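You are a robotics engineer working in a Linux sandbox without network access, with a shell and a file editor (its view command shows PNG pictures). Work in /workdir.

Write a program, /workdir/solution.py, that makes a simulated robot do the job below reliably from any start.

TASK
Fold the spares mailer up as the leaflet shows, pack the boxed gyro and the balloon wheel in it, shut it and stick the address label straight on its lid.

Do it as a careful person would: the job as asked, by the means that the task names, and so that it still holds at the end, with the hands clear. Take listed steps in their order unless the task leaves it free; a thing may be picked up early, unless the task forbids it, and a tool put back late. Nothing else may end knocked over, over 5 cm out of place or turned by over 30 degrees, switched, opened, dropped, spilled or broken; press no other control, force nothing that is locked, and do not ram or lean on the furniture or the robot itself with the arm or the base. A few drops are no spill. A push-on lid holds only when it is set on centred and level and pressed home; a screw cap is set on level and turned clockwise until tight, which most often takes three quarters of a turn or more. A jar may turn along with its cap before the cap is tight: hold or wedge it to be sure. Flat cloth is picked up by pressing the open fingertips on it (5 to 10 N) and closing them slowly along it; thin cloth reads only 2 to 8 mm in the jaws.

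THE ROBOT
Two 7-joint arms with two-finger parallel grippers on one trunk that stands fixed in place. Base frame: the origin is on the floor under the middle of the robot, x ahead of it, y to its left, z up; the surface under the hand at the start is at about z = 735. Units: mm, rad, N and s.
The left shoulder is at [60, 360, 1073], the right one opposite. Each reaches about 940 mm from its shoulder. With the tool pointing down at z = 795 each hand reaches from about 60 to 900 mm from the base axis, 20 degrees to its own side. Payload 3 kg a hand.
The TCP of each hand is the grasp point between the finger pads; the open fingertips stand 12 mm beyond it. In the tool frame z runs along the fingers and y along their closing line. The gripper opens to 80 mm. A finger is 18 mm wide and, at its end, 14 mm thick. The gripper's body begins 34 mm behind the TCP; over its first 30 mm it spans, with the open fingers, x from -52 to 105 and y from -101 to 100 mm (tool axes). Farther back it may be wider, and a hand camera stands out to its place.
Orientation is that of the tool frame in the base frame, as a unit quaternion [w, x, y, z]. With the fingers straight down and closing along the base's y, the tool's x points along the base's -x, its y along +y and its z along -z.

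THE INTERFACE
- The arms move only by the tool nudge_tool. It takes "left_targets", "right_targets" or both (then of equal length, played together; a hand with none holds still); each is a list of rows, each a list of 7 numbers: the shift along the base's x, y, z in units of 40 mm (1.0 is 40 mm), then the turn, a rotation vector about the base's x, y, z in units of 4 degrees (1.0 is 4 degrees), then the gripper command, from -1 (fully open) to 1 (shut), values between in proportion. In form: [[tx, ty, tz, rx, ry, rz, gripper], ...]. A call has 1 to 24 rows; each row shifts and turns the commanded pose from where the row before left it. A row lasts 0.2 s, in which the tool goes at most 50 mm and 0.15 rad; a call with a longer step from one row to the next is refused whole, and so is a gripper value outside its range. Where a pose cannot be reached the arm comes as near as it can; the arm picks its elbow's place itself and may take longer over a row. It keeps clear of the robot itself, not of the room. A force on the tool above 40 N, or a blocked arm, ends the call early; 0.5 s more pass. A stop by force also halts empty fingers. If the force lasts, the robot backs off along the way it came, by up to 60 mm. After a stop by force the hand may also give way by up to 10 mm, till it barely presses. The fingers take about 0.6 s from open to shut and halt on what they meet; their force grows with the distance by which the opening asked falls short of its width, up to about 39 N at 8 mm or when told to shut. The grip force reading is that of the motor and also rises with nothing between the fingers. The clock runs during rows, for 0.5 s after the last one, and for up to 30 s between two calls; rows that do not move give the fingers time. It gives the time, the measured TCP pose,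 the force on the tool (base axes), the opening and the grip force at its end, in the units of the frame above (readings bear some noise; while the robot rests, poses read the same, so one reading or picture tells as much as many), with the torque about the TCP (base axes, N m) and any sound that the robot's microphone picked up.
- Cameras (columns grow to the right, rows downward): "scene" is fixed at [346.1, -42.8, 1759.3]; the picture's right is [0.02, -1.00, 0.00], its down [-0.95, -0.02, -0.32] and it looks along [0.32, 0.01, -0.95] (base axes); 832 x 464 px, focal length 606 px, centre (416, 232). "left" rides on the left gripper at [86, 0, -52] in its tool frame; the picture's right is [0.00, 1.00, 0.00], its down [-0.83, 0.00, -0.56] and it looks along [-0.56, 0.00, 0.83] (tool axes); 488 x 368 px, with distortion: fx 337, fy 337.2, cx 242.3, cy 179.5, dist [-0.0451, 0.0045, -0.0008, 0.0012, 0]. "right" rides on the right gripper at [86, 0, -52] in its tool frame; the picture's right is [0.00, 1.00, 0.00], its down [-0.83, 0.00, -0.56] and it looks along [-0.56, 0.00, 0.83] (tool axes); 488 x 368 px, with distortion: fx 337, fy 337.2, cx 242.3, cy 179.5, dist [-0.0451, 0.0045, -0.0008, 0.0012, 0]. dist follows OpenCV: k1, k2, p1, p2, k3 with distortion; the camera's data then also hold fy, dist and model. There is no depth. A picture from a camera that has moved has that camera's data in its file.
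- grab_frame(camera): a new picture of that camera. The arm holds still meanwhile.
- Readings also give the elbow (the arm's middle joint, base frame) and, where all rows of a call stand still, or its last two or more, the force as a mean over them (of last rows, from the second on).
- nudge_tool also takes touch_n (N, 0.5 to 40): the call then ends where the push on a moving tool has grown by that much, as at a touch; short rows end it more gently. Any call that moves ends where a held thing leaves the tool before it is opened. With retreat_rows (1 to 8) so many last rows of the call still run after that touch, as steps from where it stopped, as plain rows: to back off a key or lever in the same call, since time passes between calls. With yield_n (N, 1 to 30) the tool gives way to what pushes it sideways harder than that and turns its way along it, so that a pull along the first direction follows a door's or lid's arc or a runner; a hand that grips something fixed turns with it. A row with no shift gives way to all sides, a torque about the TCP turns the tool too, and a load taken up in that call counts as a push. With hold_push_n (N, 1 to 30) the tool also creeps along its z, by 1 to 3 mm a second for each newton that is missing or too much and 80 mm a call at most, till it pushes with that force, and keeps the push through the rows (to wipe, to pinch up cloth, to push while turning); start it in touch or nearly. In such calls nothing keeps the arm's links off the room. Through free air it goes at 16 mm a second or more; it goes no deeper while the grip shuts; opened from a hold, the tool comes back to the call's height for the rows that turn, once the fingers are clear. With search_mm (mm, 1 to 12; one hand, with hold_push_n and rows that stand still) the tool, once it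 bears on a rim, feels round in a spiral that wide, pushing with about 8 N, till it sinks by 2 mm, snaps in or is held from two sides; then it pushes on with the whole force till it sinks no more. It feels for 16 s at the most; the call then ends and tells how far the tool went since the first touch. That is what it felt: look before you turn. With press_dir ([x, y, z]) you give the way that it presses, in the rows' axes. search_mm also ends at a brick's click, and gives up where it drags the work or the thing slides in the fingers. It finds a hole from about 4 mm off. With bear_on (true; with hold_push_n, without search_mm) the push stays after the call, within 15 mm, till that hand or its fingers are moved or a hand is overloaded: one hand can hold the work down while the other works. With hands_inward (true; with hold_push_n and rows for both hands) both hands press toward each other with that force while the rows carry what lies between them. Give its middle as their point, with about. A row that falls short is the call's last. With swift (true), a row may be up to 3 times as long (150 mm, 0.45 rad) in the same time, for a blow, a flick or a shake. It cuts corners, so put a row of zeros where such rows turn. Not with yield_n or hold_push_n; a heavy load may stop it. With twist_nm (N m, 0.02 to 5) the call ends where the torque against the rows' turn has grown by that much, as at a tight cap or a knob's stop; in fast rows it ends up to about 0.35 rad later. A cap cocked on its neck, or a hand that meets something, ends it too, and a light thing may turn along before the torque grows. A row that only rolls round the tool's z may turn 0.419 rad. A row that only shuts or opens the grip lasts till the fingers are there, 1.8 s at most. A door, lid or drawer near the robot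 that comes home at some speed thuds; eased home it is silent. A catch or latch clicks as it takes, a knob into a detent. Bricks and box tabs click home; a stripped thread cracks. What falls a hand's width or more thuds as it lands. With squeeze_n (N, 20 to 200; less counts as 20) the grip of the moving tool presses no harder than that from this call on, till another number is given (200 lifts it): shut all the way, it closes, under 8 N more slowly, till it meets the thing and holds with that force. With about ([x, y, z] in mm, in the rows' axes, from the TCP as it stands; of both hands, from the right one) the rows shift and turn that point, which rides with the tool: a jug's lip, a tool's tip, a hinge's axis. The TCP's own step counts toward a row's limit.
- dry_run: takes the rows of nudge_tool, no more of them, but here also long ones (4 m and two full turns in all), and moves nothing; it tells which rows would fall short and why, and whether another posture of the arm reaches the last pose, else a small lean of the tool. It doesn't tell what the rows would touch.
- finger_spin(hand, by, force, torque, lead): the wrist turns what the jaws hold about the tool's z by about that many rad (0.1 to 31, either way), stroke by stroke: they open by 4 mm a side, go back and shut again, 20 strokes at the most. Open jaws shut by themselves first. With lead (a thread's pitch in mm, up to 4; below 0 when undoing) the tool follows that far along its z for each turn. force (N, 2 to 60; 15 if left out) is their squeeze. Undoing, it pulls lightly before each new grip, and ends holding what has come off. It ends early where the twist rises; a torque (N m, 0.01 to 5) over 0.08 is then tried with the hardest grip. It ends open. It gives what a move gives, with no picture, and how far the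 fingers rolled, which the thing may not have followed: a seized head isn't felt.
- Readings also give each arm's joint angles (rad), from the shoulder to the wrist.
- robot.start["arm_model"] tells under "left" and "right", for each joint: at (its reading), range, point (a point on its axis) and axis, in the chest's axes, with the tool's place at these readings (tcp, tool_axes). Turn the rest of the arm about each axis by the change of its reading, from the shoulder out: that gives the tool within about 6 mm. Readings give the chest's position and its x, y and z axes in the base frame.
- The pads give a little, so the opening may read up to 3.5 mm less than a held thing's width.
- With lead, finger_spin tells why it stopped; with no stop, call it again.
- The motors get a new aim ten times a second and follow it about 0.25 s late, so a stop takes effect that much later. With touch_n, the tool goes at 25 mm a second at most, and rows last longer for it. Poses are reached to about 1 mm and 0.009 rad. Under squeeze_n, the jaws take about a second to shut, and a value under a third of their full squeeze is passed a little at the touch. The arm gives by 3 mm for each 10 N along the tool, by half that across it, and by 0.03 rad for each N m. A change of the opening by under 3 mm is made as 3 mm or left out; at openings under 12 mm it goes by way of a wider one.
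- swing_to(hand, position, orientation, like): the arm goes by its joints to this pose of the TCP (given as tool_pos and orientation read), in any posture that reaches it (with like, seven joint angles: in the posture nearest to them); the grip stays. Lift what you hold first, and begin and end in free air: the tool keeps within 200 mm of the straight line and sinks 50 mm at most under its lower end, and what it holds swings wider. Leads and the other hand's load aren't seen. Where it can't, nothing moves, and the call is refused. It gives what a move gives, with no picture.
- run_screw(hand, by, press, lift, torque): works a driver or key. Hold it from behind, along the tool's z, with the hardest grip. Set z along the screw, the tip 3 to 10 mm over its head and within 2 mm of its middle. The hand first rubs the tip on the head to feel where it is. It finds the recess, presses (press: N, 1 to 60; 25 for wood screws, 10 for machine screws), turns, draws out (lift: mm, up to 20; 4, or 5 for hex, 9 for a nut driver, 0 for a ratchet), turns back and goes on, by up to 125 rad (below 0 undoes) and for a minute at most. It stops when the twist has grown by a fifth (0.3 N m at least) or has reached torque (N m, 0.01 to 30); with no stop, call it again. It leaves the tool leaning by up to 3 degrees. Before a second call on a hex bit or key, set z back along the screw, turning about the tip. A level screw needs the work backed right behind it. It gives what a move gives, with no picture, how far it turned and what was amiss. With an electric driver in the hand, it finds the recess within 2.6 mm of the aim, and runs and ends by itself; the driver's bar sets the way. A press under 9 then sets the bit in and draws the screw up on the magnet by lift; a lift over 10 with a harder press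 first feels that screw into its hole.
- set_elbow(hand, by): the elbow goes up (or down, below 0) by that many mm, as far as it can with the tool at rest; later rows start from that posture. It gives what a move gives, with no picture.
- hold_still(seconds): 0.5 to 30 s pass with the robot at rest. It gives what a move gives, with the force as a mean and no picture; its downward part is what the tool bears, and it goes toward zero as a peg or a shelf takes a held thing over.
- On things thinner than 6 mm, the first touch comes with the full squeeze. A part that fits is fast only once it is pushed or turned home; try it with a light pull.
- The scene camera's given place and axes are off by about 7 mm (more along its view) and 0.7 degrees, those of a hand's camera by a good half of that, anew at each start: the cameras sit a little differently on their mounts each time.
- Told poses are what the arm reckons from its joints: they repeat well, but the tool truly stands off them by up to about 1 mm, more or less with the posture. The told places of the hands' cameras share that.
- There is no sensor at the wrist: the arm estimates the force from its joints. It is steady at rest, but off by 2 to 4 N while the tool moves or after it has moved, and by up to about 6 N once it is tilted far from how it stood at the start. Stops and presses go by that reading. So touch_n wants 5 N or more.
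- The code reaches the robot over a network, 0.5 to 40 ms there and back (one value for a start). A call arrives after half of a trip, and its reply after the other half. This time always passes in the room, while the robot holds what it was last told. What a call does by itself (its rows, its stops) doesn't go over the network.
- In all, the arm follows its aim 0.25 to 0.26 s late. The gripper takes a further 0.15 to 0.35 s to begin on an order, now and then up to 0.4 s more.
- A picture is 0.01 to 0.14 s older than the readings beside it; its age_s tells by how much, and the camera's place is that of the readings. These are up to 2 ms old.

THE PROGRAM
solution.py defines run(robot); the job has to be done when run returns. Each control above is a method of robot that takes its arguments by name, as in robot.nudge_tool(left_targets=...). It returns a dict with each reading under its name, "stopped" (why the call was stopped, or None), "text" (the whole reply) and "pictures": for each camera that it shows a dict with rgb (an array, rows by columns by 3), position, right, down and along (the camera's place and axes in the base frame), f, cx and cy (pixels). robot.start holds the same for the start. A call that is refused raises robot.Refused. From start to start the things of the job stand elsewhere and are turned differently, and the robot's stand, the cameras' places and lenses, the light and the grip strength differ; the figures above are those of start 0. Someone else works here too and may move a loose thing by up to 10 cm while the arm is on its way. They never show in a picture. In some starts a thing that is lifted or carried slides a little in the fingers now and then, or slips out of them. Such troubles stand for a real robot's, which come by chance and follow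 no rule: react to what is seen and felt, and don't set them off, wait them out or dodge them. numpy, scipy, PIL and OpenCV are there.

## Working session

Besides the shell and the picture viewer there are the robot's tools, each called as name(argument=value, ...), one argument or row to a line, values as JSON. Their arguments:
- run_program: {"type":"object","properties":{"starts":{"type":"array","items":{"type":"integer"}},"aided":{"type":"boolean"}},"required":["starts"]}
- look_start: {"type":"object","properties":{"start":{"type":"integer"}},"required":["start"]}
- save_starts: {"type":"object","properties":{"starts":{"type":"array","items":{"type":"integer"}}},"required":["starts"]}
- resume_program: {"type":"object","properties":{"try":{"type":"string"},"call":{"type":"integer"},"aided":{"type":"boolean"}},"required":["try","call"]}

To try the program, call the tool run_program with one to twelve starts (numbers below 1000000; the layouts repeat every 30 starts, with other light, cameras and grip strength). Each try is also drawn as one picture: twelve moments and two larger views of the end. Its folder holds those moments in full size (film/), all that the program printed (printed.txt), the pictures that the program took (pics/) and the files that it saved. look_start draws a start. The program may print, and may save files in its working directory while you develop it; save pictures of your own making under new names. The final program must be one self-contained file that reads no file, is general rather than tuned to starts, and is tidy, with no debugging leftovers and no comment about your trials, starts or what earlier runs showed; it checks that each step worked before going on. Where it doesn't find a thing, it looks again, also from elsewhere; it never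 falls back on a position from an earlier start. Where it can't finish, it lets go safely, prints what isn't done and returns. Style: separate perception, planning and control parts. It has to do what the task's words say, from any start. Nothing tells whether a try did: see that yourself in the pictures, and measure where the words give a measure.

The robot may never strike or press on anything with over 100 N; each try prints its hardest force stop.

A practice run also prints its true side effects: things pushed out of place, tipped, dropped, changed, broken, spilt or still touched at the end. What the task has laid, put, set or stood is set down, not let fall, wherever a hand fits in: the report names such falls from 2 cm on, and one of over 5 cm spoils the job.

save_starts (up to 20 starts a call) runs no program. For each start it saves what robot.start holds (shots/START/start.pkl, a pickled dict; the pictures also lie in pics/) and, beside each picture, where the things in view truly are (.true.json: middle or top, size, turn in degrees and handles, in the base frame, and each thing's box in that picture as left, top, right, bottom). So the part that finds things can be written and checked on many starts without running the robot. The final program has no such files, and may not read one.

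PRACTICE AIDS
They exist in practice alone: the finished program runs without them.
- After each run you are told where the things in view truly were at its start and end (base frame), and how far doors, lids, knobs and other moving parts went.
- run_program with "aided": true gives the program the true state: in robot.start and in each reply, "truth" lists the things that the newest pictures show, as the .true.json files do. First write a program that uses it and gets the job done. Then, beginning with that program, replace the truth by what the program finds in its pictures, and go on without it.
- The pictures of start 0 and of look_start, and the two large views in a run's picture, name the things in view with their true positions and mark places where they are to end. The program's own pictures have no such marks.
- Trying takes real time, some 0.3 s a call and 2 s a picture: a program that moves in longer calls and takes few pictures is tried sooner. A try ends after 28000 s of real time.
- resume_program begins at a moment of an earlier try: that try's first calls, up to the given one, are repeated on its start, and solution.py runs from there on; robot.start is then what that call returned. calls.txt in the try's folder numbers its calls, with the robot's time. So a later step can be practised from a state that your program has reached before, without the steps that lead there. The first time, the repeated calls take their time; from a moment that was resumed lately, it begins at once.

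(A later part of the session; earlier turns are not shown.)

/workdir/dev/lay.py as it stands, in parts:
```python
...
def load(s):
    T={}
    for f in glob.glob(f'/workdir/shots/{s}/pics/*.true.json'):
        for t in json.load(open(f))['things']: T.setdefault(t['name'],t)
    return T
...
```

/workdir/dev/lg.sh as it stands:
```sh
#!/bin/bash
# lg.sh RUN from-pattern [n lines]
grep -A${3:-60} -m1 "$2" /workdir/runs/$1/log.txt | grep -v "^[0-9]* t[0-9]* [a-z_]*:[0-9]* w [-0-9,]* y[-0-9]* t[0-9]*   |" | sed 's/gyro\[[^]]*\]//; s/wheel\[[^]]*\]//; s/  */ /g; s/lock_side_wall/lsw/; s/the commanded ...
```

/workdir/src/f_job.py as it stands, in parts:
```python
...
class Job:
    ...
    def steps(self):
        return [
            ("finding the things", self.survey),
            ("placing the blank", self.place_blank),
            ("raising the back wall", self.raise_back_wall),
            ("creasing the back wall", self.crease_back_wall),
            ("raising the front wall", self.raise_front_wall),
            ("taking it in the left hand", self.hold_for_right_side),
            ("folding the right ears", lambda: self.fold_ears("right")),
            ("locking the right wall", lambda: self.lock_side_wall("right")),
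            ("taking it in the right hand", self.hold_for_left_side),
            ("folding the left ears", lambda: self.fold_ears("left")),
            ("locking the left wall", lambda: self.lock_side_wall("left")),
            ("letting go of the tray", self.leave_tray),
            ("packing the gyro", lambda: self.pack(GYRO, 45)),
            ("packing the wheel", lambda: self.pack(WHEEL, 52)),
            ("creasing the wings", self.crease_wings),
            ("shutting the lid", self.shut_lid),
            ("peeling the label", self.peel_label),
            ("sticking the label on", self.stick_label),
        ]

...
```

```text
truly, at the start (base frame, mm): spares mailer middle [569.0, 26.0, 748.0], turned -90.0 degrees; boxed gyro middle [691.0, 300.0, 755.0], turned 54.0 degrees; spares mailer inside top [573.0, 26.0, 750.0], turned -90.0 degrees; balloon wheel middle [541.0, 395.0, 755.0], turned -177.0 degrees; address label middle [653.0, -319.0, 822.0], turned -90.0 degrees; label feeder middle [691.0, -319.0, 784.0], turned -90.0 degrees; spares mailer left inner wall middle [570.0, 218.0, 748.0], turned to -0.0 degrees (shut 90.0, open 0.0); spares mailer right inner wall middle [568.0, -165.0, 748.0], turned to -0.0 degrees (shut 90.0, open 0.0); spares mailer right back ear middle [652.0, -94.0, 748.0], turned to 0.0 degrees (shut 90.0, open 0.0); spares mailer right wall top middle [568.0, -133.0, 748.0], turned to -0.0 degrees (shut 90.0, open 0.0); spares mailer left wall top middle [569.0, 186.0, 748.0], turned to -0.0 degrees (shut 90.0, open 0.0); spares mailer right outer wall middle [568.0, -101.0, 748.0], turned to 0.0 degrees (shut 90.0, open 0.0); spares mailer right lid wing middle [739.0, -83.0, 748.0], turned to 0.0 degrees (shut 90.0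, open 0.0); spares mailer left front ear middle [485.0, 147.0, 748.0], turned to -0.0 degrees (shut 90.0, open 0.0); spares mailer left outer wall middle [569.0, 154.0, 748.0], turned to 0.0 degrees (shut 90.0, open 0.0); spares mailer left back ear middle [653.0, 146.0, 748.0], turned to 0.0 degrees (shut 90.0, open 0.0)
truly, at the end (base frame, mm): spares mailer middle [590.0, 22.0, 748.0], turned -83.0 degrees; boxed gyro middle [691.0, 300.0, 755.0], turned 54.0 degrees; spares mailer inside top [594.0, 22.0, 750.0], turned -83.0 degrees; balloon wheel middle [542.0, 395.0, 755.0], turned -177.0 degrees; address label middle [654.0, -319.0, 822.0], turned -90.0 degrees; spares mailer left lid wing middle [668.0, 141.0, 854.0], turned to 1.3 degrees (shut 90.0, open 0.0); spares mailer right lid wing middle [695.0, -74.0, 854.0], turned to 0.0 degrees (shut 90.0, open 0.0); spares mailer left front ear middle [501.0, 132.0, 769.0], turned to -0.0 degrees (shut 90.0, open 0.0); spares mailer right front ear middle [530.0, -106.0, 769.0], turned to 0.0 degrees (shut 90.0, open 0.0); spares mailer left inner wall middle [567.0, 212.0, 749.0], turned to 0.0 degrees (shut 90.0, open 0.0); spares mailer left wall top middle [571.0, 181.0, 749.0], turned to 0.3 degrees (shut 90.0, open 0.0); spares mailer right inner wall middle [614.0, -168.0, 749.0], turned to 0.0 degrees (shut 90.0, open 0.0); spares mailer left back ear middle [646.0, 147.0, 775.0], turned to -25.7 degrees (shut 90.0, open 0.0); spares mailer right wall top middle [610.0, -137.0, 749.0], turned to -0.1 degrees (shut 90.0, open 0.0); spares mailer left outer wall middle [575.0, 148.0, 749.0], turned to 0.0 degrees (shut 90.0, open 0.0); spares mailer right outer wall middle [606.0, -105.0, 749.0],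 turned to 0.0 degrees (shut 90.0, open 0.0)
truly, parts that move: spares mailer left inner wall turns from 90 (shut) to 0 (open) degrees: -0 at the start, -0 to 0.1 on the way, 0 at the end; spares mailer right inner wall turns from 90 (shut) to 0 (open) degrees: -0 at the start, -0 to 0.1 on the way, 0 at the end; spares mailer right back ear turns from 90 (shut) to 0 (open) degrees: 0 at the start, -33 to 0.1 on the way, -31.2 at the end; spares mailer right wall top turns from 90 (shut) to 0 (open) degrees: -0 at the start, -0.1 to -0 on the way, -0.1 at the end; spares mailer left wall top turns from 90 (shut) to 0 (open) degrees: -0 at the start, -0 to 0.3 on the way, 0.3 at the end; spares mailer right outer wall turns from 90 (shut) to 0 (open) degrees: 0 at the start, 0 to 0.3 on the way, 0 at the end; spares mailer right lid wing turns from 90 (shut) to 0 (open) degrees: 0 at the start, 0 to 0 on the way, 0 at the end; spares mailer left front ear turns from 90 (shut) to 0 (open) degrees: -0 at the start, -0 to -0 on the way, -0 at the end
Stopped while raising the front wall: the front wall does not come up.
Not done: raising the front wall, taking it in the left hand, folding the right ears, locking the right wall, taking it in the right hand, folding the left ears, locking the left wall, letting go of the tray, packing the gyro, packing the wheel, creasing the wings, shutting the lid, peeling the label, sticking the label on

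start 6: the program ran to its end; ended at 444 s after 245 calls; force stops 0; side effects: none; picture: runs/072_start6/film.png
truly, at the start (base frame, mm): spares mailer middle [572.0, -120.0, 748.0], turned -90.0 degrees; boxed gyro middle [692.0, 196.0, 755.0], turned 37.0 degrees; spares mailer inside top [576.0, -120.0, 750.0], turned -90.0 degrees; balloon wheel middle [517.0, 231.0, 755.0], turned -177.0 degrees; address label middle [658.0, -465.0, 822.0], turned -90.0 degrees; spares mailer right front ear middle [488.0, -240.0, 748.0], turned to -0.0 degrees (shut 90.0, open 0.0); spares mailer right outer wall middle [572.0, -248.0, 748.0], turned to 0.0 degrees (shut 90.0, open 0.0); spares mailer right wall top middle [572.0, -280.0, 748.0], turned to -0.0 degrees (shut 90.0, open 0.0); spares mailer right inner wall middle [572.0, -312.0, 748.0], turned to -0.0 degrees (shut 90.0, open 0.0); spares mailer right back ear middle [656.0, -240.0, 748.0], turned to 0.0 degrees (shut 90.0, open 0.0); spares mailer front wall middle [487.0, -120.0, 748.0], turned to 0.0 degrees (shut 90.0, open 0.0); spares mailer back wall middle [658.0, -120.0, 748.0], turned to -0.0 degrees (shut 90.0, open 0.0); black project board middle [655.0, -120.0, 741.0], turned -90.0 degrees; spares mailer left inner wall middle [572.0, 72.0, 748.0], turned to -0.0 degrees (shut 90.0, open 0.0); spares mailer left wall top middle [572.0, 40.0, 748.0], turned to -0.0 degrees (shut 90.0, open 0.0); spares mailer right lid wing middle [742.0, -228.0, 748.0], turned to 0.0 degrees (shut 90.0, open 0.0)
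truly, at the end (base frame, mm): spares mailer middle [632.0, -197.0, 748.0], turned -90.0 degrees; boxed gyro middle [692.0, 196.0, 755.0], turned 37.0 degrees; spares mailer inside top [636.0, -197.0, 750.0], turned -90.0 degrees; balloon wheel middle [517.0, 231.0, 755.0], turned -177.0 degrees; address label middle [658.0, -465.0, 822.0], turned -90.0 degrees; spares mailer tuck flap middle [737.0, -197.0, 932.0], turned to -1.0 degrees (shut 90.0, open 0.0); spares mailer left lid wing middle [708.0, -89.0, 859.0], turned to 1.0 degrees (shut 90.0, open 0.0); spares mailer lid middle [707.0, -197.0, 858.0], turned to -22.4 degrees (shut 90.0, open 0.0); spares mailer right lid wing middle [708.0, -305.0, 858.0], turned to 0.0 degrees (shut 90.0, open 0.0); spares mailer left inner wall middle [632.0, -83.0, 817.0], turned to 77.0 degrees (shut 90.0, open 0.0); spares mailer right wall top middle [631.0, -292.0, 806.0], turned to 93.6 degrees (shut 90.0, open 0.0); spares mailer left wall top middle [632.0, -61.0, 797.0], turned to 16.3 degrees (shut 90.0, open 0.0); spares mailer left back ear middle [663.0, -102.0, 776.0], turned to 90.1 degrees (shut 90.0, open 0.0); spares mailer right inner wall middle [631.0, -288.0, 778.0], turned to 85.7 degrees (shut 90.0, open 0.0); spares mailer right outer wall middle [631.0, -295.0, 778.0], turned to 89.5 degrees (shut 90.0, open 0.0); spares mailer left front ear middle [600.0, -102.0, 776.0], turned to 90.2 degrees (shut 90.0, open 0.0)
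truly, parts that move: spares mailer right front ear turns from 90 (shut) to 0 (open) degrees: -0 at the start, -0 to 162.2 on the way, 89.5 at the end; spares mailer right outer wall turns from 90 (shut) to 0 (open) degrees: 0 at the start, 0 to 90.5 on the way, 89.5 at the end; spares mailer right wall top turns from 90 (shut) to 0 (open) degrees: -0 at the start, -0 to 98.7 on the way, 93.6 at the end; spares mailer right inner wall turns from 90 (shut) to 0 (open) degrees: -0 at the start, -0 to 107.6 on the way, 85.7 at the end; spares mailer right back ear turns from 90 (shut) to 0 (open) degrees: 0 at the start, -32.8 to 159.1 on the way, 89.5 at the end; spares mailer front wall turns from 90 (shut) to 0 (open) degrees: 0 at the start, 0 to 91.6 on the way, 90.1 at the end; spares mailer back wall turns from 90 (shut) to 0 (open) degrees: -0 at the start, -0 to 155.1 on the way, 90.9 at the end; spares mailer left inner wall turns from 90 (shut) to 0 (open) degrees: -0 at the start, -0 to 137 on the way, 77 at the end
Stopped while locking the left wall: the left wall does not lock.
Not done: locking the left wall, letting go of the tray, packing the gyro, packing the wheel, creasing the wings, shutting the lid, peeling the label, sticking the label on

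start 8: the program ran to its end; ended at 680 s after 403 calls; force stops 0; side effects: none; picture: runs/072_start8/film.png
truly, at the start (base frame, mm): spares mailer middle [573.0, -46.0, 748.0], turned -90.0 degrees; boxed gyro middle [716.0, 206.0, 755.0], turned -113.0 degrees; spares mailer inside top [577.0, -46.0, 750.0], turned -90.0 degrees; balloon wheel middle [619.0, 309.0, 755.0], turned 16.0 degrees; address label middle [659.0, -391.0, 822.0], turned -90.0 degrees; spares mailer left inner wall middle [573.0, 146.0, 748.0], turned to -0.0 degrees (shut 90.0, open 0.0); spares mailer left wall top middle [573.0, 114.0, 748.0], turned to -0.0 degrees (shut 90.0, open 0.0); spares mailer left outer wall middle [573.0, 82.0, 748.0], turned to 0.0 degrees (shut 90.0, open 0.0); spares mailer left front ear middle [489.0, 74.0, 748.0], turned to -0.0 degrees (shut 90.0, open 0.0); label feeder middle [697.0, -391.0, 784.0], turned -90.0 degrees; spares mailer left back ear middle [657.0, 74.0, 748.0], turned to 0.0 degrees (shut 90.0, open 0.0); spares mailer right inner wall middle [573.0, -237.0, 748.0], turned to -0.0 degrees (shut 90.0, open 0.0); spares mailer right wall top middle [573.0, -206.0, 748.0], turned to -0.0 degrees (shut 90.0, open 0.0); spares mailer right outer wall middle [573.0, -173.0, 748.0], turned to 0.0 degrees (shut 90.0, open 0.0); spares mailer right back ear middle [657.0, -166.0, 748.0], turned to 0.0 degrees (shut 90.0, open 0.0); spares mailer left lid wing middle [743.0, 63.0, 748.0], turned to 0.0 degrees (shut 90.0, open 0.0)
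truly, at the end (base frame, mm): address label middle [544.0, -62.0, 806.0], turned -87.0 degrees; spares mailer left wall top middle [538.0, 55.0, 807.0], turned to 88.9 degrees (shut 90.0, open 0.0); spares mailer right wall top middle [546.0, -136.0, 806.0], turned to 91.4 degrees (shut 90.0, open 0.0); spares mailer left lid wing middle [539.0, 42.0, 783.0], turned to 103.3 degrees (shut 90.0, open 0.0); spares mailer left outer wall middle [538.0, 58.0, 778.0], turned to 89.5 degrees (shut 90.0, open 0.0); spares mailer right lid wing middle [546.0, -123.0, 783.0], turned to 101.1 degrees (shut 90.0, open 0.0); spares mailer left inner wall middle [538.0, 51.0, 778.0], turned to 90.4 degrees (shut 90.0, open 0.0); spares mailer right outer wall middle [546.0, -139.0, 778.0], turned to 89.5 degrees (shut 90.0, open 0.0); spares mailer right inner wall middle [546.0, -132.0, 778.0], turned to 87.9 degrees (shut 90.0, open 0.0); spares mailer lid middle [543.0, -41.0, 804.0], turned to 91.5 degrees (shut 90.0, open 0.0); spares mailer back wall middle [598.0, -38.0, 778.0], turned to 90.9 degrees (shut 90.0, open 0.0); spares mailer tuck flap middle [489.0, -43.0, 776.0], turned to 88.0 degrees (shut 90.0, open 0.0); spares mailer front wall middle [486.0, -43.0, 777.0], turned to 89.4 degrees (shut 90.0, open 0.0); black project board middle [656.0, -46.0, 741.0], turned -90.0 degrees; label feeder middle [700.0, -391.0, 784.0], turned -90.0 degrees
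truly, parts that move: spares mailer left inner wall turns from 90 (shut) to 0 (open) degrees: -0 at the start, -0 to 135.9 on the way, 90.4 at the end; spares mailer left wall top turns from 90 (shut) to 0 (open) degrees: -0 at the start, -0.1 to 90.7 on the way, 88.9 at the end; spares mailer left outer wall turns from 90 (shut) to 0 (open) degrees: 0 at the start, 0 to 90.6 on the way, 89.5 at the end; spares mailer left front ear turns from 90 (shut) to 0 (open) degrees: -0 at the start, -0 to 161 on the way, 89.6 at the end; spares mailer left back ear turns from 90 (shut) to 0 (open) degrees: 0 at the start, -58.4 to 159.1 on the way, 89.5 at the end; spares mailer right inner wall turns from 90 (shut) to 0 (open) degrees: -0 at the start, -0 to 107.7 on the way, 87.9 at the end; spares mailer right wall top turns from 90 (shut) to 0 (open) degrees: -0 at the start, -0.1 to 98.8 on the way, 91.4 at the end; spares mailer right outer wall turns from 90 (shut) to 0 (open) degrees: 0 at the start, -0.1 to 90.5 on the way, 89.5 at the end
The mailer is packed, shut and labelled.

start 10: the program ran to its end; ended at 693 s after 407 calls; force stops 0; side effects: none; picture: runs/072_start10/film.png
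truly, at the start (base frame, mm): spares mailer middle [569.0, -21.0, 748.0], turned -90.0 degrees; boxed gyro middle [717.0, 258.0, 755.0], turned -135.0 degrees; spares mailer inside top [573.0, -21.0, 750.0], turned -90.0 degrees; balloon wheel middle [678.0, 359.0, 755.0], turned 7.0 degrees; address label middle [653.0, -366.0, 822.0], turned -90.0 degrees; label feeder middle [691.0, -366.0, 784.0], turned -90.0 degrees; spares mailer left inner wall middle [569.0, 171.0, 748.0], turned to -0.0 degrees (shut 90.0, open 0.0); spares mailer right inner wall middle [568.0, -213.0, 748.0], turned to -0.0 degrees (shut 90.0, open 0.0); spares mailer left wall top middle [569.0, 139.0, 748.0], turned to -0.0 degrees (shut 90.0, open 0.0); spares mailer left front ear middle [485.0, 99.0, 748.0], turned to -0.0 degrees (shut 90.0, open 0.0); spares mailer right wall top middle [568.0, -181.0, 748.0], turned to -0.0 degrees (shut 90.0, open 0.0); spares mailer left outer wall middle [569.0, 107.0, 748.0], turned to 0.0 degrees (shut 90.0, open 0.0); spares mailer right outer wall middle [568.0, -148.0, 748.0], turned to 0.0 degrees (shut 90.0, open 0.0); spares mailer right back ear middle [652.0, -141.0, 748.0], turned to 0.0 degrees (shut 90.0, open 0.0); spares mailer left back ear middle [653.0, 99.0, 748.0], turned to 0.0 degrees (shut 90.0, open 0.0); spares mailer right front ear middle [484.0, -140.0, 748.0], turned to -0.0 degrees (shut 90.0, open 0.0)
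truly, at the end (base frame, mm): address label middle [539.0, -36.0, 806.0], turned -89.0 degrees; spares mailer left wall top middle [535.0, 81.0, 806.0], turned to 91.3 degrees (shut 90.0, open 0.0); spares mailer right wall top middle [539.0, -110.0, 807.0], turned to 89.7 degrees (shut 90.0, open 0.0); spares mailer left lid wing middle [536.0, 68.0, 783.0], turned to 103.3 degrees (shut 90.0, open 0.0); spares mailer left outer wall middle [535.0, 84.0, 778.0], turned to 89.5 degrees (shut 90.0, open 0.0); spares mailer right lid wing middle [540.0, -97.0, 783.0], turned to 101.3 degrees (shut 90.0, open 0.0); spares mailer left inner wall middle [535.0, 77.0, 778.0], turned to 88.0 degrees (shut 90.0, open 0.0); spares mailer right outer wall middle [539.0, -113.0, 778.0], turned to 89.5 degrees (shut 90.0, open 0.0); spares mailer right inner wall middle [539.0, -106.0, 778.0], turned to 89.6 degrees (shut 90.0, open 0.0); spares mailer lid middle [538.0, -15.0, 804.0], turned to 91.5 degrees (shut 90.0, open 0.0); spares mailer back wall middle [593.0, -13.0, 778.0], turned to 90.9 degrees (shut 90.0, open 0.0); spares mailer tuck flap middle [484.0, -16.0, 776.0], turned to 88.0 degrees (shut 90.0, open 0.0); spares mailer front wall middle [480.0, -16.0, 777.0], turned to 89.4 degrees (shut 90.0, open 0.0); black project board middle [652.0, -21.0, 741.0], turned -90.0 degrees; label feeder middle [694.0, -366.0, 784.0], turned -91.0 degrees
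truly, parts that move: spares mailer left inner wall turns from 90 (shut) to 0 (open) degrees: -0 at the start, -0 to 111.4 on the way, 88 at the end; spares mailer right inner wall turns from 90 (shut) to 0 (open) degrees: -0 at the start, -0 to 135.9 on the way, 89.6 at the end; spares mailer left wall top turns from 90 (shut) to 0 (open) degrees: -0 at the start, -0 to 98.4 on the way, 91.3 at the end; spares mailer left front ear turns from 90 (shut) to 0 (open) degrees: -0 at the start, -0 to 163.3 on the way, 89.7 at the end; spares mailer right wall top turns from 90 (shut) to 0 (open) degrees: -0 at the start, -0 to 90.6 on the way, 89.7 at the end; spares mailer left outer wall turns from 90 (shut) to 0 (open) degrees: 0 at the start, 0 to 90.4 on the way, 89.5 at the end; spares mailer right outer wall turns from 90 (shut) to 0 (open) degrees: 0 at the start, 0 to 90.6 on the way, 89.5 at the end; spares mailer right back ear turns from 90 (shut) to 0 (open) degrees: 0 at the start, -33.7 to 161.5 on the way, 89.5 at the end
The mailer is packed, shut and labelled.

start 11: the program ran to its end; ended at 198 s after 111 calls; force stops 0; side effects: none; picture: runs/072_start11/film.png
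truly, at the start (base frame, mm): spares mailer middle [565.0, -52.0, 748.0], turned -89.0 degrees; boxed gyro middle [722.0, 215.0, 755.0], turned 144.0 degrees; spares mailer inside top [569.0, -52.0, 750.0], turned -89.0 degrees; balloon wheel middle [573.0, 301.0, 755.0], turned -17.0 degrees; address label middle [655.0, -396.0, 822.0], turned -89.0 degrees; spares mailer left inner wall middle [562.0, 139.0, 748.0], turned to -0.0 degrees (shut 90.0, open 0.0); spares mailer left wall top middle [563.0, 108.0, 748.0], turned to -0.0 degrees (shut 90.0, open 0.0); spares mailer left outer wall middle [563.0, 75.0, 748.0], turned to 0.0 degrees (shut 90.0, open 0.0); spares mailer left back ear middle [647.0, 69.0, 748.0], turned to 0.0 degrees (shut 90.0, open 0.0); spares mailer right front ear middle [482.0, -173.0, 748.0], turned to -0.0 degrees (shut 90.0, open 0.0); spares mailer right outer wall middle [566.0, -180.0, 748.0], turned to 0.0 degrees (shut 90.0, open 0.0); spares mailer right wall top middle [567.0, -212.0, 748.0], turned to -0.0 degrees (shut 90.0, open 0.0); spares mailer right inner wall middle [567.0, -244.0, 748.0], turned to -0.0 degrees (shut 90.0, open 0.0); spares mailer left front ear middle [479.0, 67.0, 748.0], turned to -0.0 degrees (shut 90.0, open 0.0); spares mailer front wall middle [479.0, -53.0, 748.0], turned to 0.0 degrees (shut 90.0, open 0.0); spares mailer left lid wing middle [734.0, 58.0, 748.0], turned to 0.0 degrees (shut 90.0, open 0.0)
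truly, at the end (base frame, mm): spares mailer middle [584.0, -60.0, 748.0], turned -84.0 degrees; boxed gyro middle [722.0, 215.0, 755.0], turned 144.0 degrees; spares mailer inside top [588.0, -59.0, 750.0], turned -84.0 degrees; balloon wheel middle [573.0, 301.0, 755.0], turned -17.0 degrees; address label middle [655.0, -396.0, 822.0], turned -89.0 degrees; spares mailer left lid wing middle [662.0, 57.0, 855.0], turned to 1.3 degrees (shut 90.0, open 0.0); spares mailer right lid wing middle [685.0, -158.0, 855.0], turned to 0.0 degrees (shut 90.0, open 0.0); spares mailer right front ear middle [521.0, -187.0, 768.0], turned to 0.0 degrees (shut 90.0, open 0.0); spares mailer left front ear middle [496.0, 52.0, 768.0], turned to 0.0 degrees (shut 90.0, open 0.0); spares mailer left inner wall middle [564.0, 131.0, 749.0], turned to 0.0 degrees (shut 90.0, open 0.0); spares mailer left wall top middle [567.0, 99.0, 749.0], turned to 0.3 degrees (shut 90.0, open 0.0); spares mailer right inner wall middle [604.0, -250.0, 748.0], turned to 0.0 degrees (shut 90.0, open 0.0); spares mailer left back ear middle [642.0, 64.0, 775.0], turned to -25.7 degrees (shut 90.0, open 0.0); spares mailer right wall top middle [601.0, -219.0, 749.0], turned to -0.1 degrees (shut 90.0, open 0.0); spares mailer left outer wall middle [571.0, 67.0, 748.0], turned to 0.0 degrees (shut 90.0, open 0.0); spares mailer right back ear middle [667.0, -168.0, 775.0], turned to -29.5 degrees (shut 90.0, open 0.0)
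truly, parts that move: spares mailer left inner wall turns from 90 (shut) to 0 (open) degrees: -0 at the start, -0 to 0.1 on the way, 0 at the end; spares mailer left wall top turns from 90 (shut) to 0 (open) degrees: -0 at the start, -0.1 to 0.3 on the way, 0.3 at the end; spares mailer left outer wall turns from 90 (shut) to 0 (open) degrees: 0 at the start, 0 to 0.3 on the way, 0 at the end; spares mailer left back ear turns from 90 (shut) to 0 (open) degrees: 0 at the start, -58.8 to 1.1 on the way, -25.7 at the end; spares mailer right front ear turns from 90 (shut) to 0 (open) degrees: -0 at the start, -0 to -0 on the way, 0 at the end; spares mailer right outer wall turns from 90 (shut) to 0 (open) degrees: 0 at the start, 0 to 0.2 on the way, 0 at the end; spares mailer right wall top turns from 90 (shut) to 0 (open) degrees: -0 at the start, -0.1 to -0 on the way, -0.1 at the end; spares mailer right inner wall turns from 90 (shut) to 0 (open) degrees: -0 at the start, -0 to 0.1 on the way, 0 at the end
Stopped while raising the front wall: the front wall does not come up.
Not done: raising the front wall, taking it in the left hand, folding the right ears, locking the right wall, taking it in the right hand, folding the left ears, locking the left wall, letting go of the tray, packing the gyro, packing the wheel, creasing the wings, shutting the lid, peeling the label, sticking the label on

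start 13: the program ran to its end; ended at 216 s after 112 calls; force stops 0; side effects: none; picture: runs/072_start13/film.png
truly, at the start (base frame, mm): spares mailer middle [567.0, -55.0, 748.0], turned -90.0 degrees; boxed gyro middle [726.0, 163.0, 755.0], turned 7.0 degrees; spares mailer inside top [571.0, -55.0, 750.0], turned -90.0 degrees; balloon wheel middle [681.0, 299.0, 755.0], turned -44.0 degrees; address label middle [656.0, -400.0, 822.0], turned -90.0 degrees; spares mailer right inner wall middle [569.0, -247.0, 748.0], turned to -0.0 degrees (shut 90.0, open 0.0); spares mailer right wall top middle [568.0, -215.0, 748.0], turned to -0.0 degrees (shut 90.0, open 0.0); spares mailer right outer wall middle [568.0, -183.0, 748.0], turned to 0.0 degrees (shut 90.0, open 0.0); spares mailer left inner wall middle [566.0, 137.0, 748.0], turned to -0.0 degrees (shut 90.0, open 0.0); spares mailer right front ear middle [484.0, -176.0, 748.0], turned to -0.0 degrees (shut 90.0, open 0.0); spares mailer left wall top middle [566.0, 105.0, 748.0], turned to -0.0 degrees (shut 90.0, open 0.0); label feeder middle [694.0, -399.0, 784.0], turned -90.0 degrees; spares mailer left front ear middle [482.0, 64.0, 748.0], turned to -0.0 degrees (shut 90.0, open 0.0); spares mailer left outer wall middle [566.0, 72.0, 748.0], turned to 0.0 degrees (shut 90.0, open 0.0); spares mailer right back ear middle [652.0, -174.0, 748.0], turned to 0.0 degrees (shut 90.0, open 0.0); spares mailer left back ear middle [651.0, 65.0, 748.0], turned to 0.0 degrees (shut 90.0, open 0.0)
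truly, at the end (base frame, mm): spares mailer middle [586.0, -58.0, 748.0], turned -83.0 degrees; boxed gyro middle [672.0, 156.0, 755.0], turned -2.0 degrees; spares mailer inside top [590.0, -58.0, 750.0], turned -83.0 degrees; balloon wheel middle [681.0, 299.0, 755.0], turned -44.0 degrees; address label middle [656.0, -400.0, 822.0], turned -90.0 degrees; spares mailer left lid wing middle [662.0, 60.0, 855.0], turned to 1.3 degrees (shut 90.0, open 0.0); spares mailer right lid wing middle [688.0, -155.0, 855.0], turned to 0.0 degrees (shut 90.0, open 0.0); spares mailer left front ear middle [497.0, 52.0, 768.0], turned to 0.0 degrees (shut 90.0, open 0.0); spares mailer right front ear middle [525.0, -186.0, 768.0], turned to 0.0 degrees (shut 90.0, open 0.0); spares mailer left inner wall middle [564.0, 132.0, 749.0], turned to 0.1 degrees (shut 90.0, open 0.0); spares mailer left wall top middle [567.0, 101.0, 749.0], turned to 0.3 degrees (shut 90.0, open 0.0); spares mailer right inner wall middle [609.0, -248.0, 749.0], turned to 0.0 degrees (shut 90.0, open 0.0); spares mailer left back ear middle [642.0, 67.0, 775.0], turned to -25.8 degrees (shut 90.0, open 0.0); spares mailer right wall top middle [605.0, -217.0, 749.0], turned to -0.1 degrees (shut 90.0, open 0.0); spares mailer left outer wall middle [571.0, 69.0, 748.0], turned to -0.0 degrees (shut 90.0, open 0.0); spares mailer tuck flap middle [713.0, -43.0, 925.0], turned to -1.3 degrees (shut 90.0, open 0.0)
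truly, parts that move: spares mailer right inner wall turns from 90 (shut) to 0 (open) degrees: -0 at the start, -0 to 0.1 on the way, 0 at the end; spares mailer right wall top turns from 90 (shut) to 0 (open) degrees: -0 at the start, -0.1 to -0 on the way, -0.1 at the end; spares mailer right outer wall turns from 90 (shut) to 0 (open) degrees: 0 at the start, 0 to 0.4 on the way, 0.1 at the end; spares mailer left inner wall turns from 90 (shut) to 0 (open) degrees: -0 at the start, -0 to 0.1 on the way, 0.1 at the end; spares mailer right front ear turns from 90 (shut) to 0 (open) degrees: -0 at the start, -0 to -0 on the way, 0 at the end; spares mailer left wall top turns from 90 (shut) to 0 (open) degrees: -0 at the start, -0.1 to 0.3 on the way, 0.3 at the end; spares mailer left front ear turns from 90 (shut) to 0 (open) degrees: -0 at the start, -0 to -0 on the way, 0 at the end; spares mailer left outer wall turns from 90 (shut) to 0 (open) degrees: 0 at the start, 0 to 0.6 on the way, -0 at the end
Stopped while raising the front wall: the front wall does not come up.
Not done: raising the front wall, taking it in the left hand, folding the right ears, locking the right wall, taking it in the right hand, folding the left ears, locking the left wall, letting go of the tray, packing the gyro, packing the wheel, creasing the wings, shutting the lid, peeling the label, sticking the label on

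start 14: the program ran to its end; ended at 643 s after 386 calls; force stops 0; side effects: none; picture: runs/072_start14/film.png
truly, at the start (base frame, mm): spares mailer middle [565.0, -51.0, 748.0], turned -90.0 degrees; boxed gyro middle [714.0, 243.0, 755.0], turned -16.0 degrees; spares mailer inside top [569.0, -51.0, 750.0], turned -90.0 degrees; balloon wheel middle [675.0, 346.0, 755.0], turned 134.0 degrees; address label middle [648.0, -397.0, 822.0], turned -90.0 degrees; spares mailer left inner wall middle [566.0, 140.0, 748.0], turned to -0.0 degrees (shut 90.0, open 0.0); spares mailer left wall top middle [566.0, 108.0, 748.0], turned to -0.0 degrees (shut 90.0, open 0.0); spares mailer left outer wall middle [566.0, 76.0, 748.0], turned to 0.0 degrees (shut 90.0, open 0.0); spares mailer left front ear middle [482.0, 69.0, 748.0], turned to -0.0 degrees (shut 90.0, open 0.0); spares mailer right wall top middle [564.0, -211.0, 748.0], turned to -0.0 degrees (shut 90.0, open 0.0); spares mailer right outer wall middle [564.0, -179.0, 748.0], turned to 0.0 degrees (shut 90.0, open 0.0); spares mailer right inner wall middle [563.0, -243.0, 748.0], turned to -0.0 degrees (shut 90.0, open 0.0); spares mailer right back ear middle [648.0, -172.0, 748.0], turned to 0.0 degrees (shut 90.0, open 0.0); spares mailer left back ear middle [650.0, 68.0, 748.0], turned to 0.0 degrees (shut 90.0, open 0.0); label feeder middle [686.0, -397.0, 784.0], turned -90.0 degrees; spares mailer right lid wing middle [734.0, -161.0, 748.0], turned to 0.0 degrees (shut 90.0, open 0.0)
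truly, at the end (base frame, mm): address label middle [537.0, -66.0, 806.0], turned -89.0 degrees; spares mailer left wall top middle [534.0, 50.0, 806.0], turned to 91.5 degrees (shut 90.0, open 0.0); spares mailer right wall top middle [538.0, -140.0, 807.0], turned to 89.7 degrees (shut 90.0, open 0.0); spares mailer left lid wing middle [535.0, 37.0, 783.0], turned to 103.3 degrees (shut 90.0, open 0.0); spares mailer right lid wing middle [538.0, -128.0, 783.0], turned to 101.2 degrees (shut 90.0, open 0.0); spares mailer left outer wall middle [534.0, 53.0, 778.0], turned to 89.5 degrees (shut 90.0, open 0.0); spares mailer right outer wall middle [538.0, -144.0, 778.0], turned to 89.5 degrees (shut 90.0, open 0.0); spares mailer left inner wall middle [534.0, 46.0, 778.0], turned to 87.8 degrees (shut 90.0, open 0.0); spares mailer right inner wall middle [538.0, -137.0, 778.0], turned to 89.6 degrees (shut 90.0, open 0.0); spares mailer lid middle [536.0, -45.0, 804.0], turned to 91.5 degrees (shut 90.0, open 0.0); spares mailer back wall middle [592.0, -44.0, 778.0], turned to 90.9 degrees (shut 90.0, open 0.0); spares mailer tuck flap middle [482.0, -46.0, 776.0], turned to 88.0 degrees (shut 90.0, open 0.0); spares mailer front wall middle [479.0, -46.0, 777.0], turned to 89.4 degrees (shut 90.0, open 0.0); black project board middle [648.0, -52.0, 741.0], turned -90.0 degrees; label feeder middle [690.0, -397.0, 784.0], turned -91.0 degrees
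truly, parts that move: spares mailer left inner wall turns from 90 (shut) to 0 (open) degrees: -0 at the start, -0 to 111.6 on the way, 87.8 at the end; spares mailer left wall top turns from 90 (shut) to 0 (open) degrees: -0 at the start, -0.1 to 98.8 on the way, 91.5 at the end; spares mailer left outer wall turns from 90 (shut) to 0 (open) degrees: 0 at the start, 0 to 90.5 on the way, 89.5 at the end; spares mailer left front ear turns from 90 (shut) to 0 (open) degrees: -0 at the start, -0 to 162.4 on the way, 89.7 at the end; spares mailer right wall top turns from 90 (shut) to 0 (open) degrees: -0 at the start, -0.1 to 90.8 on the way, 89.7 at the end; spares mailer right outer wall turns from 90 (shut) to 0 (open) degrees: 0 at the start, 0 to 90.6 on the way, 89.5 at the end; spares mailer right inner wall turns from 90 (shut) to 0 (open) degrees: -0 at the start, -0 to 136.5 on the way, 89.6 at the end; spares mailer right back ear turns from 90 (shut) to 0 (open) degrees: 0 at the start, -33.7 to 160.1 on the way, 89.5 at the end
The mailer is packed, shut and labelled.
```

```bash
cd /workdir; for r in 7 12 2 14; do echo $r; dev/lg.sh 072_start$r "== raising the front" 20 150 | grep "raise_front" | tail -n +4 | sed 's/raise_front_wall/rfw/' | head -$([ $r = 7 ] && echo 18 || echo 7); done
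```

```text
7
68 t121 rfw:10 r 525,-119,748 y3 t0 | l[-6,7,26] w80 r[1,0,2] w44 s60 
69 t125 rfw:10 r 530,-119,748 y4 t0 F=64 | l[0,1,22] w80 r[-5,1,0] w44 s65 
70 t127 rfw:10 r 530,-119,748 y4 t0 F=81 | l[1,2,22] w80 r[-4,0,-1] w8 s65 
71 t129 rfw:11 l 540,-121,749 y2 t1 B=85 F=73 | l[0,1,0] w80 s6 r[0,1,1] w8 
72 t135 rfw:12 r 540,-121,749 y2 t1 | l[0,1,0] w80 r[-1,1,1] w8 s64 
73 t136 rfw:17 r 543,-120,753 y3 t5 F=41 | l[0,1,0] w80 r[-1,0,2] w40 s64 
74 t138 rfw:17 r 543,-120,748 y4 t0 | l[0,0,0] w80 r[-1,2,0] w80 s65 
75 t140 rfw:19 lr 543,-120,748 y4 t0 | l[-1,0,0] w80 s4 r[-1,1,0] w80 s59 
79 t145 rfw:6 lr 543,-120,748 y4 t0 | l[0,1,1] w80 s10 r[-1,2,0] w44 s55 
80 t147 rfw:7 l 543,-121,748 y4 t0 | l[-4,4,16] w80 s10 r[-1,2,0] w44 
81 t148 rfw:8 l 543,-121,748 y4 t0 | l[-7,8,26] w80 s10 r[-1,2,0] w44 
82 t149 rfw:10 r 543,-121,748 y4 t0 | l[-7,7,25] w80 r[-2,1,0] w44 s55 
83 t152 rfw:10 r 545,-121,748 y4 t0 F=67 | l[-4,5,25] w80 r[-3,2,2] w44 s62 
84 t153 rfw:10 r 545,-122,748 y4 t0 F=86 | l[-3,5,24] w80 r[-6,1,3] w8 s61 
85 t156 rfw:11 l 557,-122,750 y3 t1 B=82 F=74 | l[1,0,-1] w80 s9 r[-1,3,1] w8 
86 t161 rfw:12 r 557,-122,750 y3 t1 | l[0,0,-1] w80 r[-1,3,1] w8 s61 
12
68 t121 rfw:8 l 528,-78,748 y4 t0 | l[-9,8,29] w80 s9 r[0,1,1] w44 
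69 t122 rfw:10 r 529,-78,748 y4 t0 | l[-8,8,28] w80 r[0,1,2] w44 s60 
70 t126 rfw:10 r 533,-79,748 y5 t0 F=66 | l[-1,1,24] w80 r[-5,-1,8] w45 s66 
71 t128 rfw:10 r 533,-79,748 y5 t0 F=85 | l[0,1,24] w80 r[-3,0,2] w8 s66 
72 t130 rfw:11 l 543,-80,750 y3 t1 B=84 F=74 | l[-2,-1,-1] w80 s6 r[0,1,0] w8 
73 t136 rfw:12 r 543,-80,750 y3 t1 | l[-1,-1,0] w80 r[-1,2,0] w8 s66 
74 t137 rfw:17 r 546,-80,753 y4 t5 F=44 | l[-2,-1,0] w80 r[2,1,0] w40 s66 
2
70 t122 rfw:10 r 535,-24,748 y2 t0 | l[-11,6,26] w80 r[1,0,1] w44 s54 
71 t126 rfw:10 r 539,-25,748 y3 t0 F=65 | l[-3,1,22] w80 r[-4,-1,1] w45 s62 
72 t128 rfw:10 r 539,-25,748 y3 t0 F=84 | l[-2,1,22] w80 r[-5,-2,2] w7 s61 
73 t130 rfw:11 l 551,-26,749 y2 t1 B=87 F=72 | l[-2,0,0] w80 s7 r[-1,-1,3] w9 
74 t136 rfw:12 r 551,-26,749 y2 t1 | l[-2,-1,0] w80 r[-1,0,3] w9 s61 
75 t137 rfw:17 r 554,-26,753 y3 t4 F=43 | l[-2,0,0] w80 r[-1,0,2] w40 s62 
76 t138 rfw:17 r 554,-26,749 y3 t0 | l[-3,0,0] w80 r[0,0,1] w80 s62 
14
70 t121 rfw:10 r 532,-53,748 y2 t0 | l[-10,9,27] w80 r[-1,0,-2] w44 s60 
71 t125 rfw:10 r 537,-54,748 y4 t0 F=64 | l[-1,2,22] w80 r[-6,-2,4] w44 s67 
72 t126 rfw:10 r 537,-54,748 y4 t0 F=82 | l[0,3,22] w80 r[-4,-1,1] w8 s67 
73 t129 rfw:11 l 549,-55,750 y3 t1 B=88 F=70 | l[-1,0,-2] w80 s6 r[-2,0,1] w9 
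74 t130 rfw:12 r 535,-56,749 y2 t0 B=86 F=91 | l[-1,0,-1] w80 r[-2,-1,1] w3 s67 
75 t131 rfw:15 r 530,-54,749 y0 t0 | l[-1,0,-1] w80 r[0,0,0] w3 s66 
76 t132 rfw:15 r 530,-54,748 y0 t0 | l[-1,0,-1] w80 r[-1,-2,5] w3 s66 
```

```bash
cd /workdir; cat > dev/t33.py <<'EOF'
import pickle,sys,numpy as np
from scipy.spatial.transform import Rotation
for r,a,b in (('072_start7',69,73),('072_start14',71,75),('067_start12',71,75),('067_start9',71,75),('067_start1',73,77),('063_start0',69,73)):
    D=pickle.load(open(f'/workdir/runs/{r}/dev.pkl','rb')); print(r)
    for c in D['calls']:
        if a<=c['n']<=b: print('  ',c['n'],np.round(c['right_tool_pos'],1),'w',c['right_gripper_width'],'ff',c['right_finger_force'],c['right_wrist_force'],c['right_moment'],len(c['args'].get('right_targets',[])))
EOF
python3 dev/t33.py; sed -n '70,74p' runs/072_start7/calls.txt | cut -c1-400
```

```text
072_start7
   69 [ 473.9 -188.7  792.4] w 44.2 ff 1.7 [-4.7, 0.6, 0.1] [-0.22, -0.08, 0.15] 17
   70 [ 473.2 -188.4  792.4] w 8.2 ff 2.0 [-4.1, 0.3, -0.8] [-0.2, 0.03, 0.18] 3
   71 [ 474.8 -188.5  792.2] w 8.4 ff 6.2 [-0.5, 1.1, 1.1] [-0.09, -0.27, -0.01] 0
   72 [ 474.9 -188.5  792.2] w 8.4 ff 5.5 [-1.0, 0.8, 1.0] [-0.09, -0.27, -0.01] 1
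   73 [ 470.8 -189.1  790.1] w 40.3 ff 0.2 [-1.2, -0.1, 2.4] [0.1, -0.13, 0.09] 1
072_start14
   71 [ 479.9 -122.   793.7] w 44.5 ff 2.4 [-6.4, -2.5, 3.5] [0.18, -0.04, 0.03] 17
   72 [ 480.2 -121.5  792.4] w 8.5 ff 1.9 [-4.3, -1.2, 0.8] [0.02, -0.14, 0.13] 3
   73 [ 481.5 -121.7  792.3] w 9.4 ff 7.6 [-1.5, -0.2, 0.6] [-0.27, -0.31, -0.02] 0
   74 [ 481.5 -121.6  792.7] w 2.9 ff 28.3 [-2.3, -0.7, 1.3] [-0.06, -0.25, 0.05] 1
   75 [ 472.9 -116.5  792.8] w 2.9 ff 28.4 [-0.5, 0.2, 0.0] [-0.14, -0.16, 0.05] 2
067_start12
   71 [ 479.9 -149.9  794.6] w 44.8 ff 3.2 [-5.4, -1.4, 7.6] [0.11, 0.12, 0.13] 17
   72 [ 480.9 -149.7  792.2] w 16.3 ff 1.6 [-4.5, 0.1, 1.4] [0.29, -0.16, 0.04] 1
   73 [ 482.  -150.1  792.2] w 16.3 ff 2.0 [0.4, 2.7, 1.3] [-0.04, -0.22, 0.01] 0
   74 [ 481.6 -149.6  792.2] w 8.6 ff 8.2 [0.8, 1.4, 1.7] [0.08, -0.24, -0.06] 1
   75 [ 477.  -150.   789.6] w 40.6 ff 0.1 [0.3, 0.2, 0.1] [0.26, -0.08, -0.06] 1
067_start9
   71 [489.9   7.2 791.7] w 44.2 ff 1.3 [-4.6, -2.3, 0.9] [0.14, -0.24, 0.17] 17
   72 [488.9   7.8 792. ] w 16.6 ff 2.0 [-5.3, -1.1, 0.6] [0.32, -0.2, 0.25] 1
   73 [490.2   7.3 790.6] w 15.8 ff 1.7 [-0.7, 1.5, 0.3] [-0.09, -0.25, 0.06] 0
   74 [490.4   7.1 790.9] w 2.9 ff 18.3 [-0.3, 1.9, 0.1] [0.09, -0.26, 0.05] 1
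   75 [480.9  11.2 791.1] w 2.9 ff 18.5 [-1.3, 0.0, 1.0] [0.25, -0.47, 0.0] 2
067_start1
   73 [ 483.8 -134.7  792.5] w 44.4 ff 1.6 [-2.9, -0.8, -0.3] [0.05, 0.03, 0.11] 17
   74 [ 483.  -134.   792.7] w 17.0 ff 1.9 [-4.1, -0.6, -0.1] [0.14, -0.01, 0.06] 1
   75 [ 484.8 -134.1  791.6] w 15.9 ff 2.6 [-0.2, -0.5, -0.2] [0.06, -0.04, -0.01] 0
   76 [ 484.5 -134.2  792.7] w 2.8 ff 31.8 [1.4, -1.1, 2.3] [-0.14, -0.2, -0.05] 1
   77 [ 475.4 -124.8  792.8] w 2.8 ff 31.8 [0.8, -1.9, 2.7] [0.13, -0.25, -0.25] 2
063_start0
   69 [542.4 -85.7 812. ] w 44.6 ff 2.2 [-5.2, -2.0, 0.9] [0.08, 0.11, 0.32] 13
   70 [543.8 -85.8 791.5] w 44.3 ff 1.1 [-2.6, -0.7, 0.1] [0.02, 0.04, 0.17] 4
   71 [544.1 -85.8 791.3] w 44.3 ff 2.0 [-3.0, 0.8, 0.3] [0.03, 0.05, 0.12] 0
   72 [547.1 -84.9 792.6] w 2.9 ff 39.2 [3.2, 2.6, 2.1] [-0.03, -0.35, 0.27] 1
   73 [546.2 -85.6 792.7] w 2.9 ff 38.6 [0.5, 0.2, 4.2] [-0.23, -0.08, 0.15] 0
70 126.6 s nudge_tool
71 129.1 s nudge_tool
72 134.7 s nudge_tool
73 135.9 s nudge_tool
74 137.9 s nudge_tool
```

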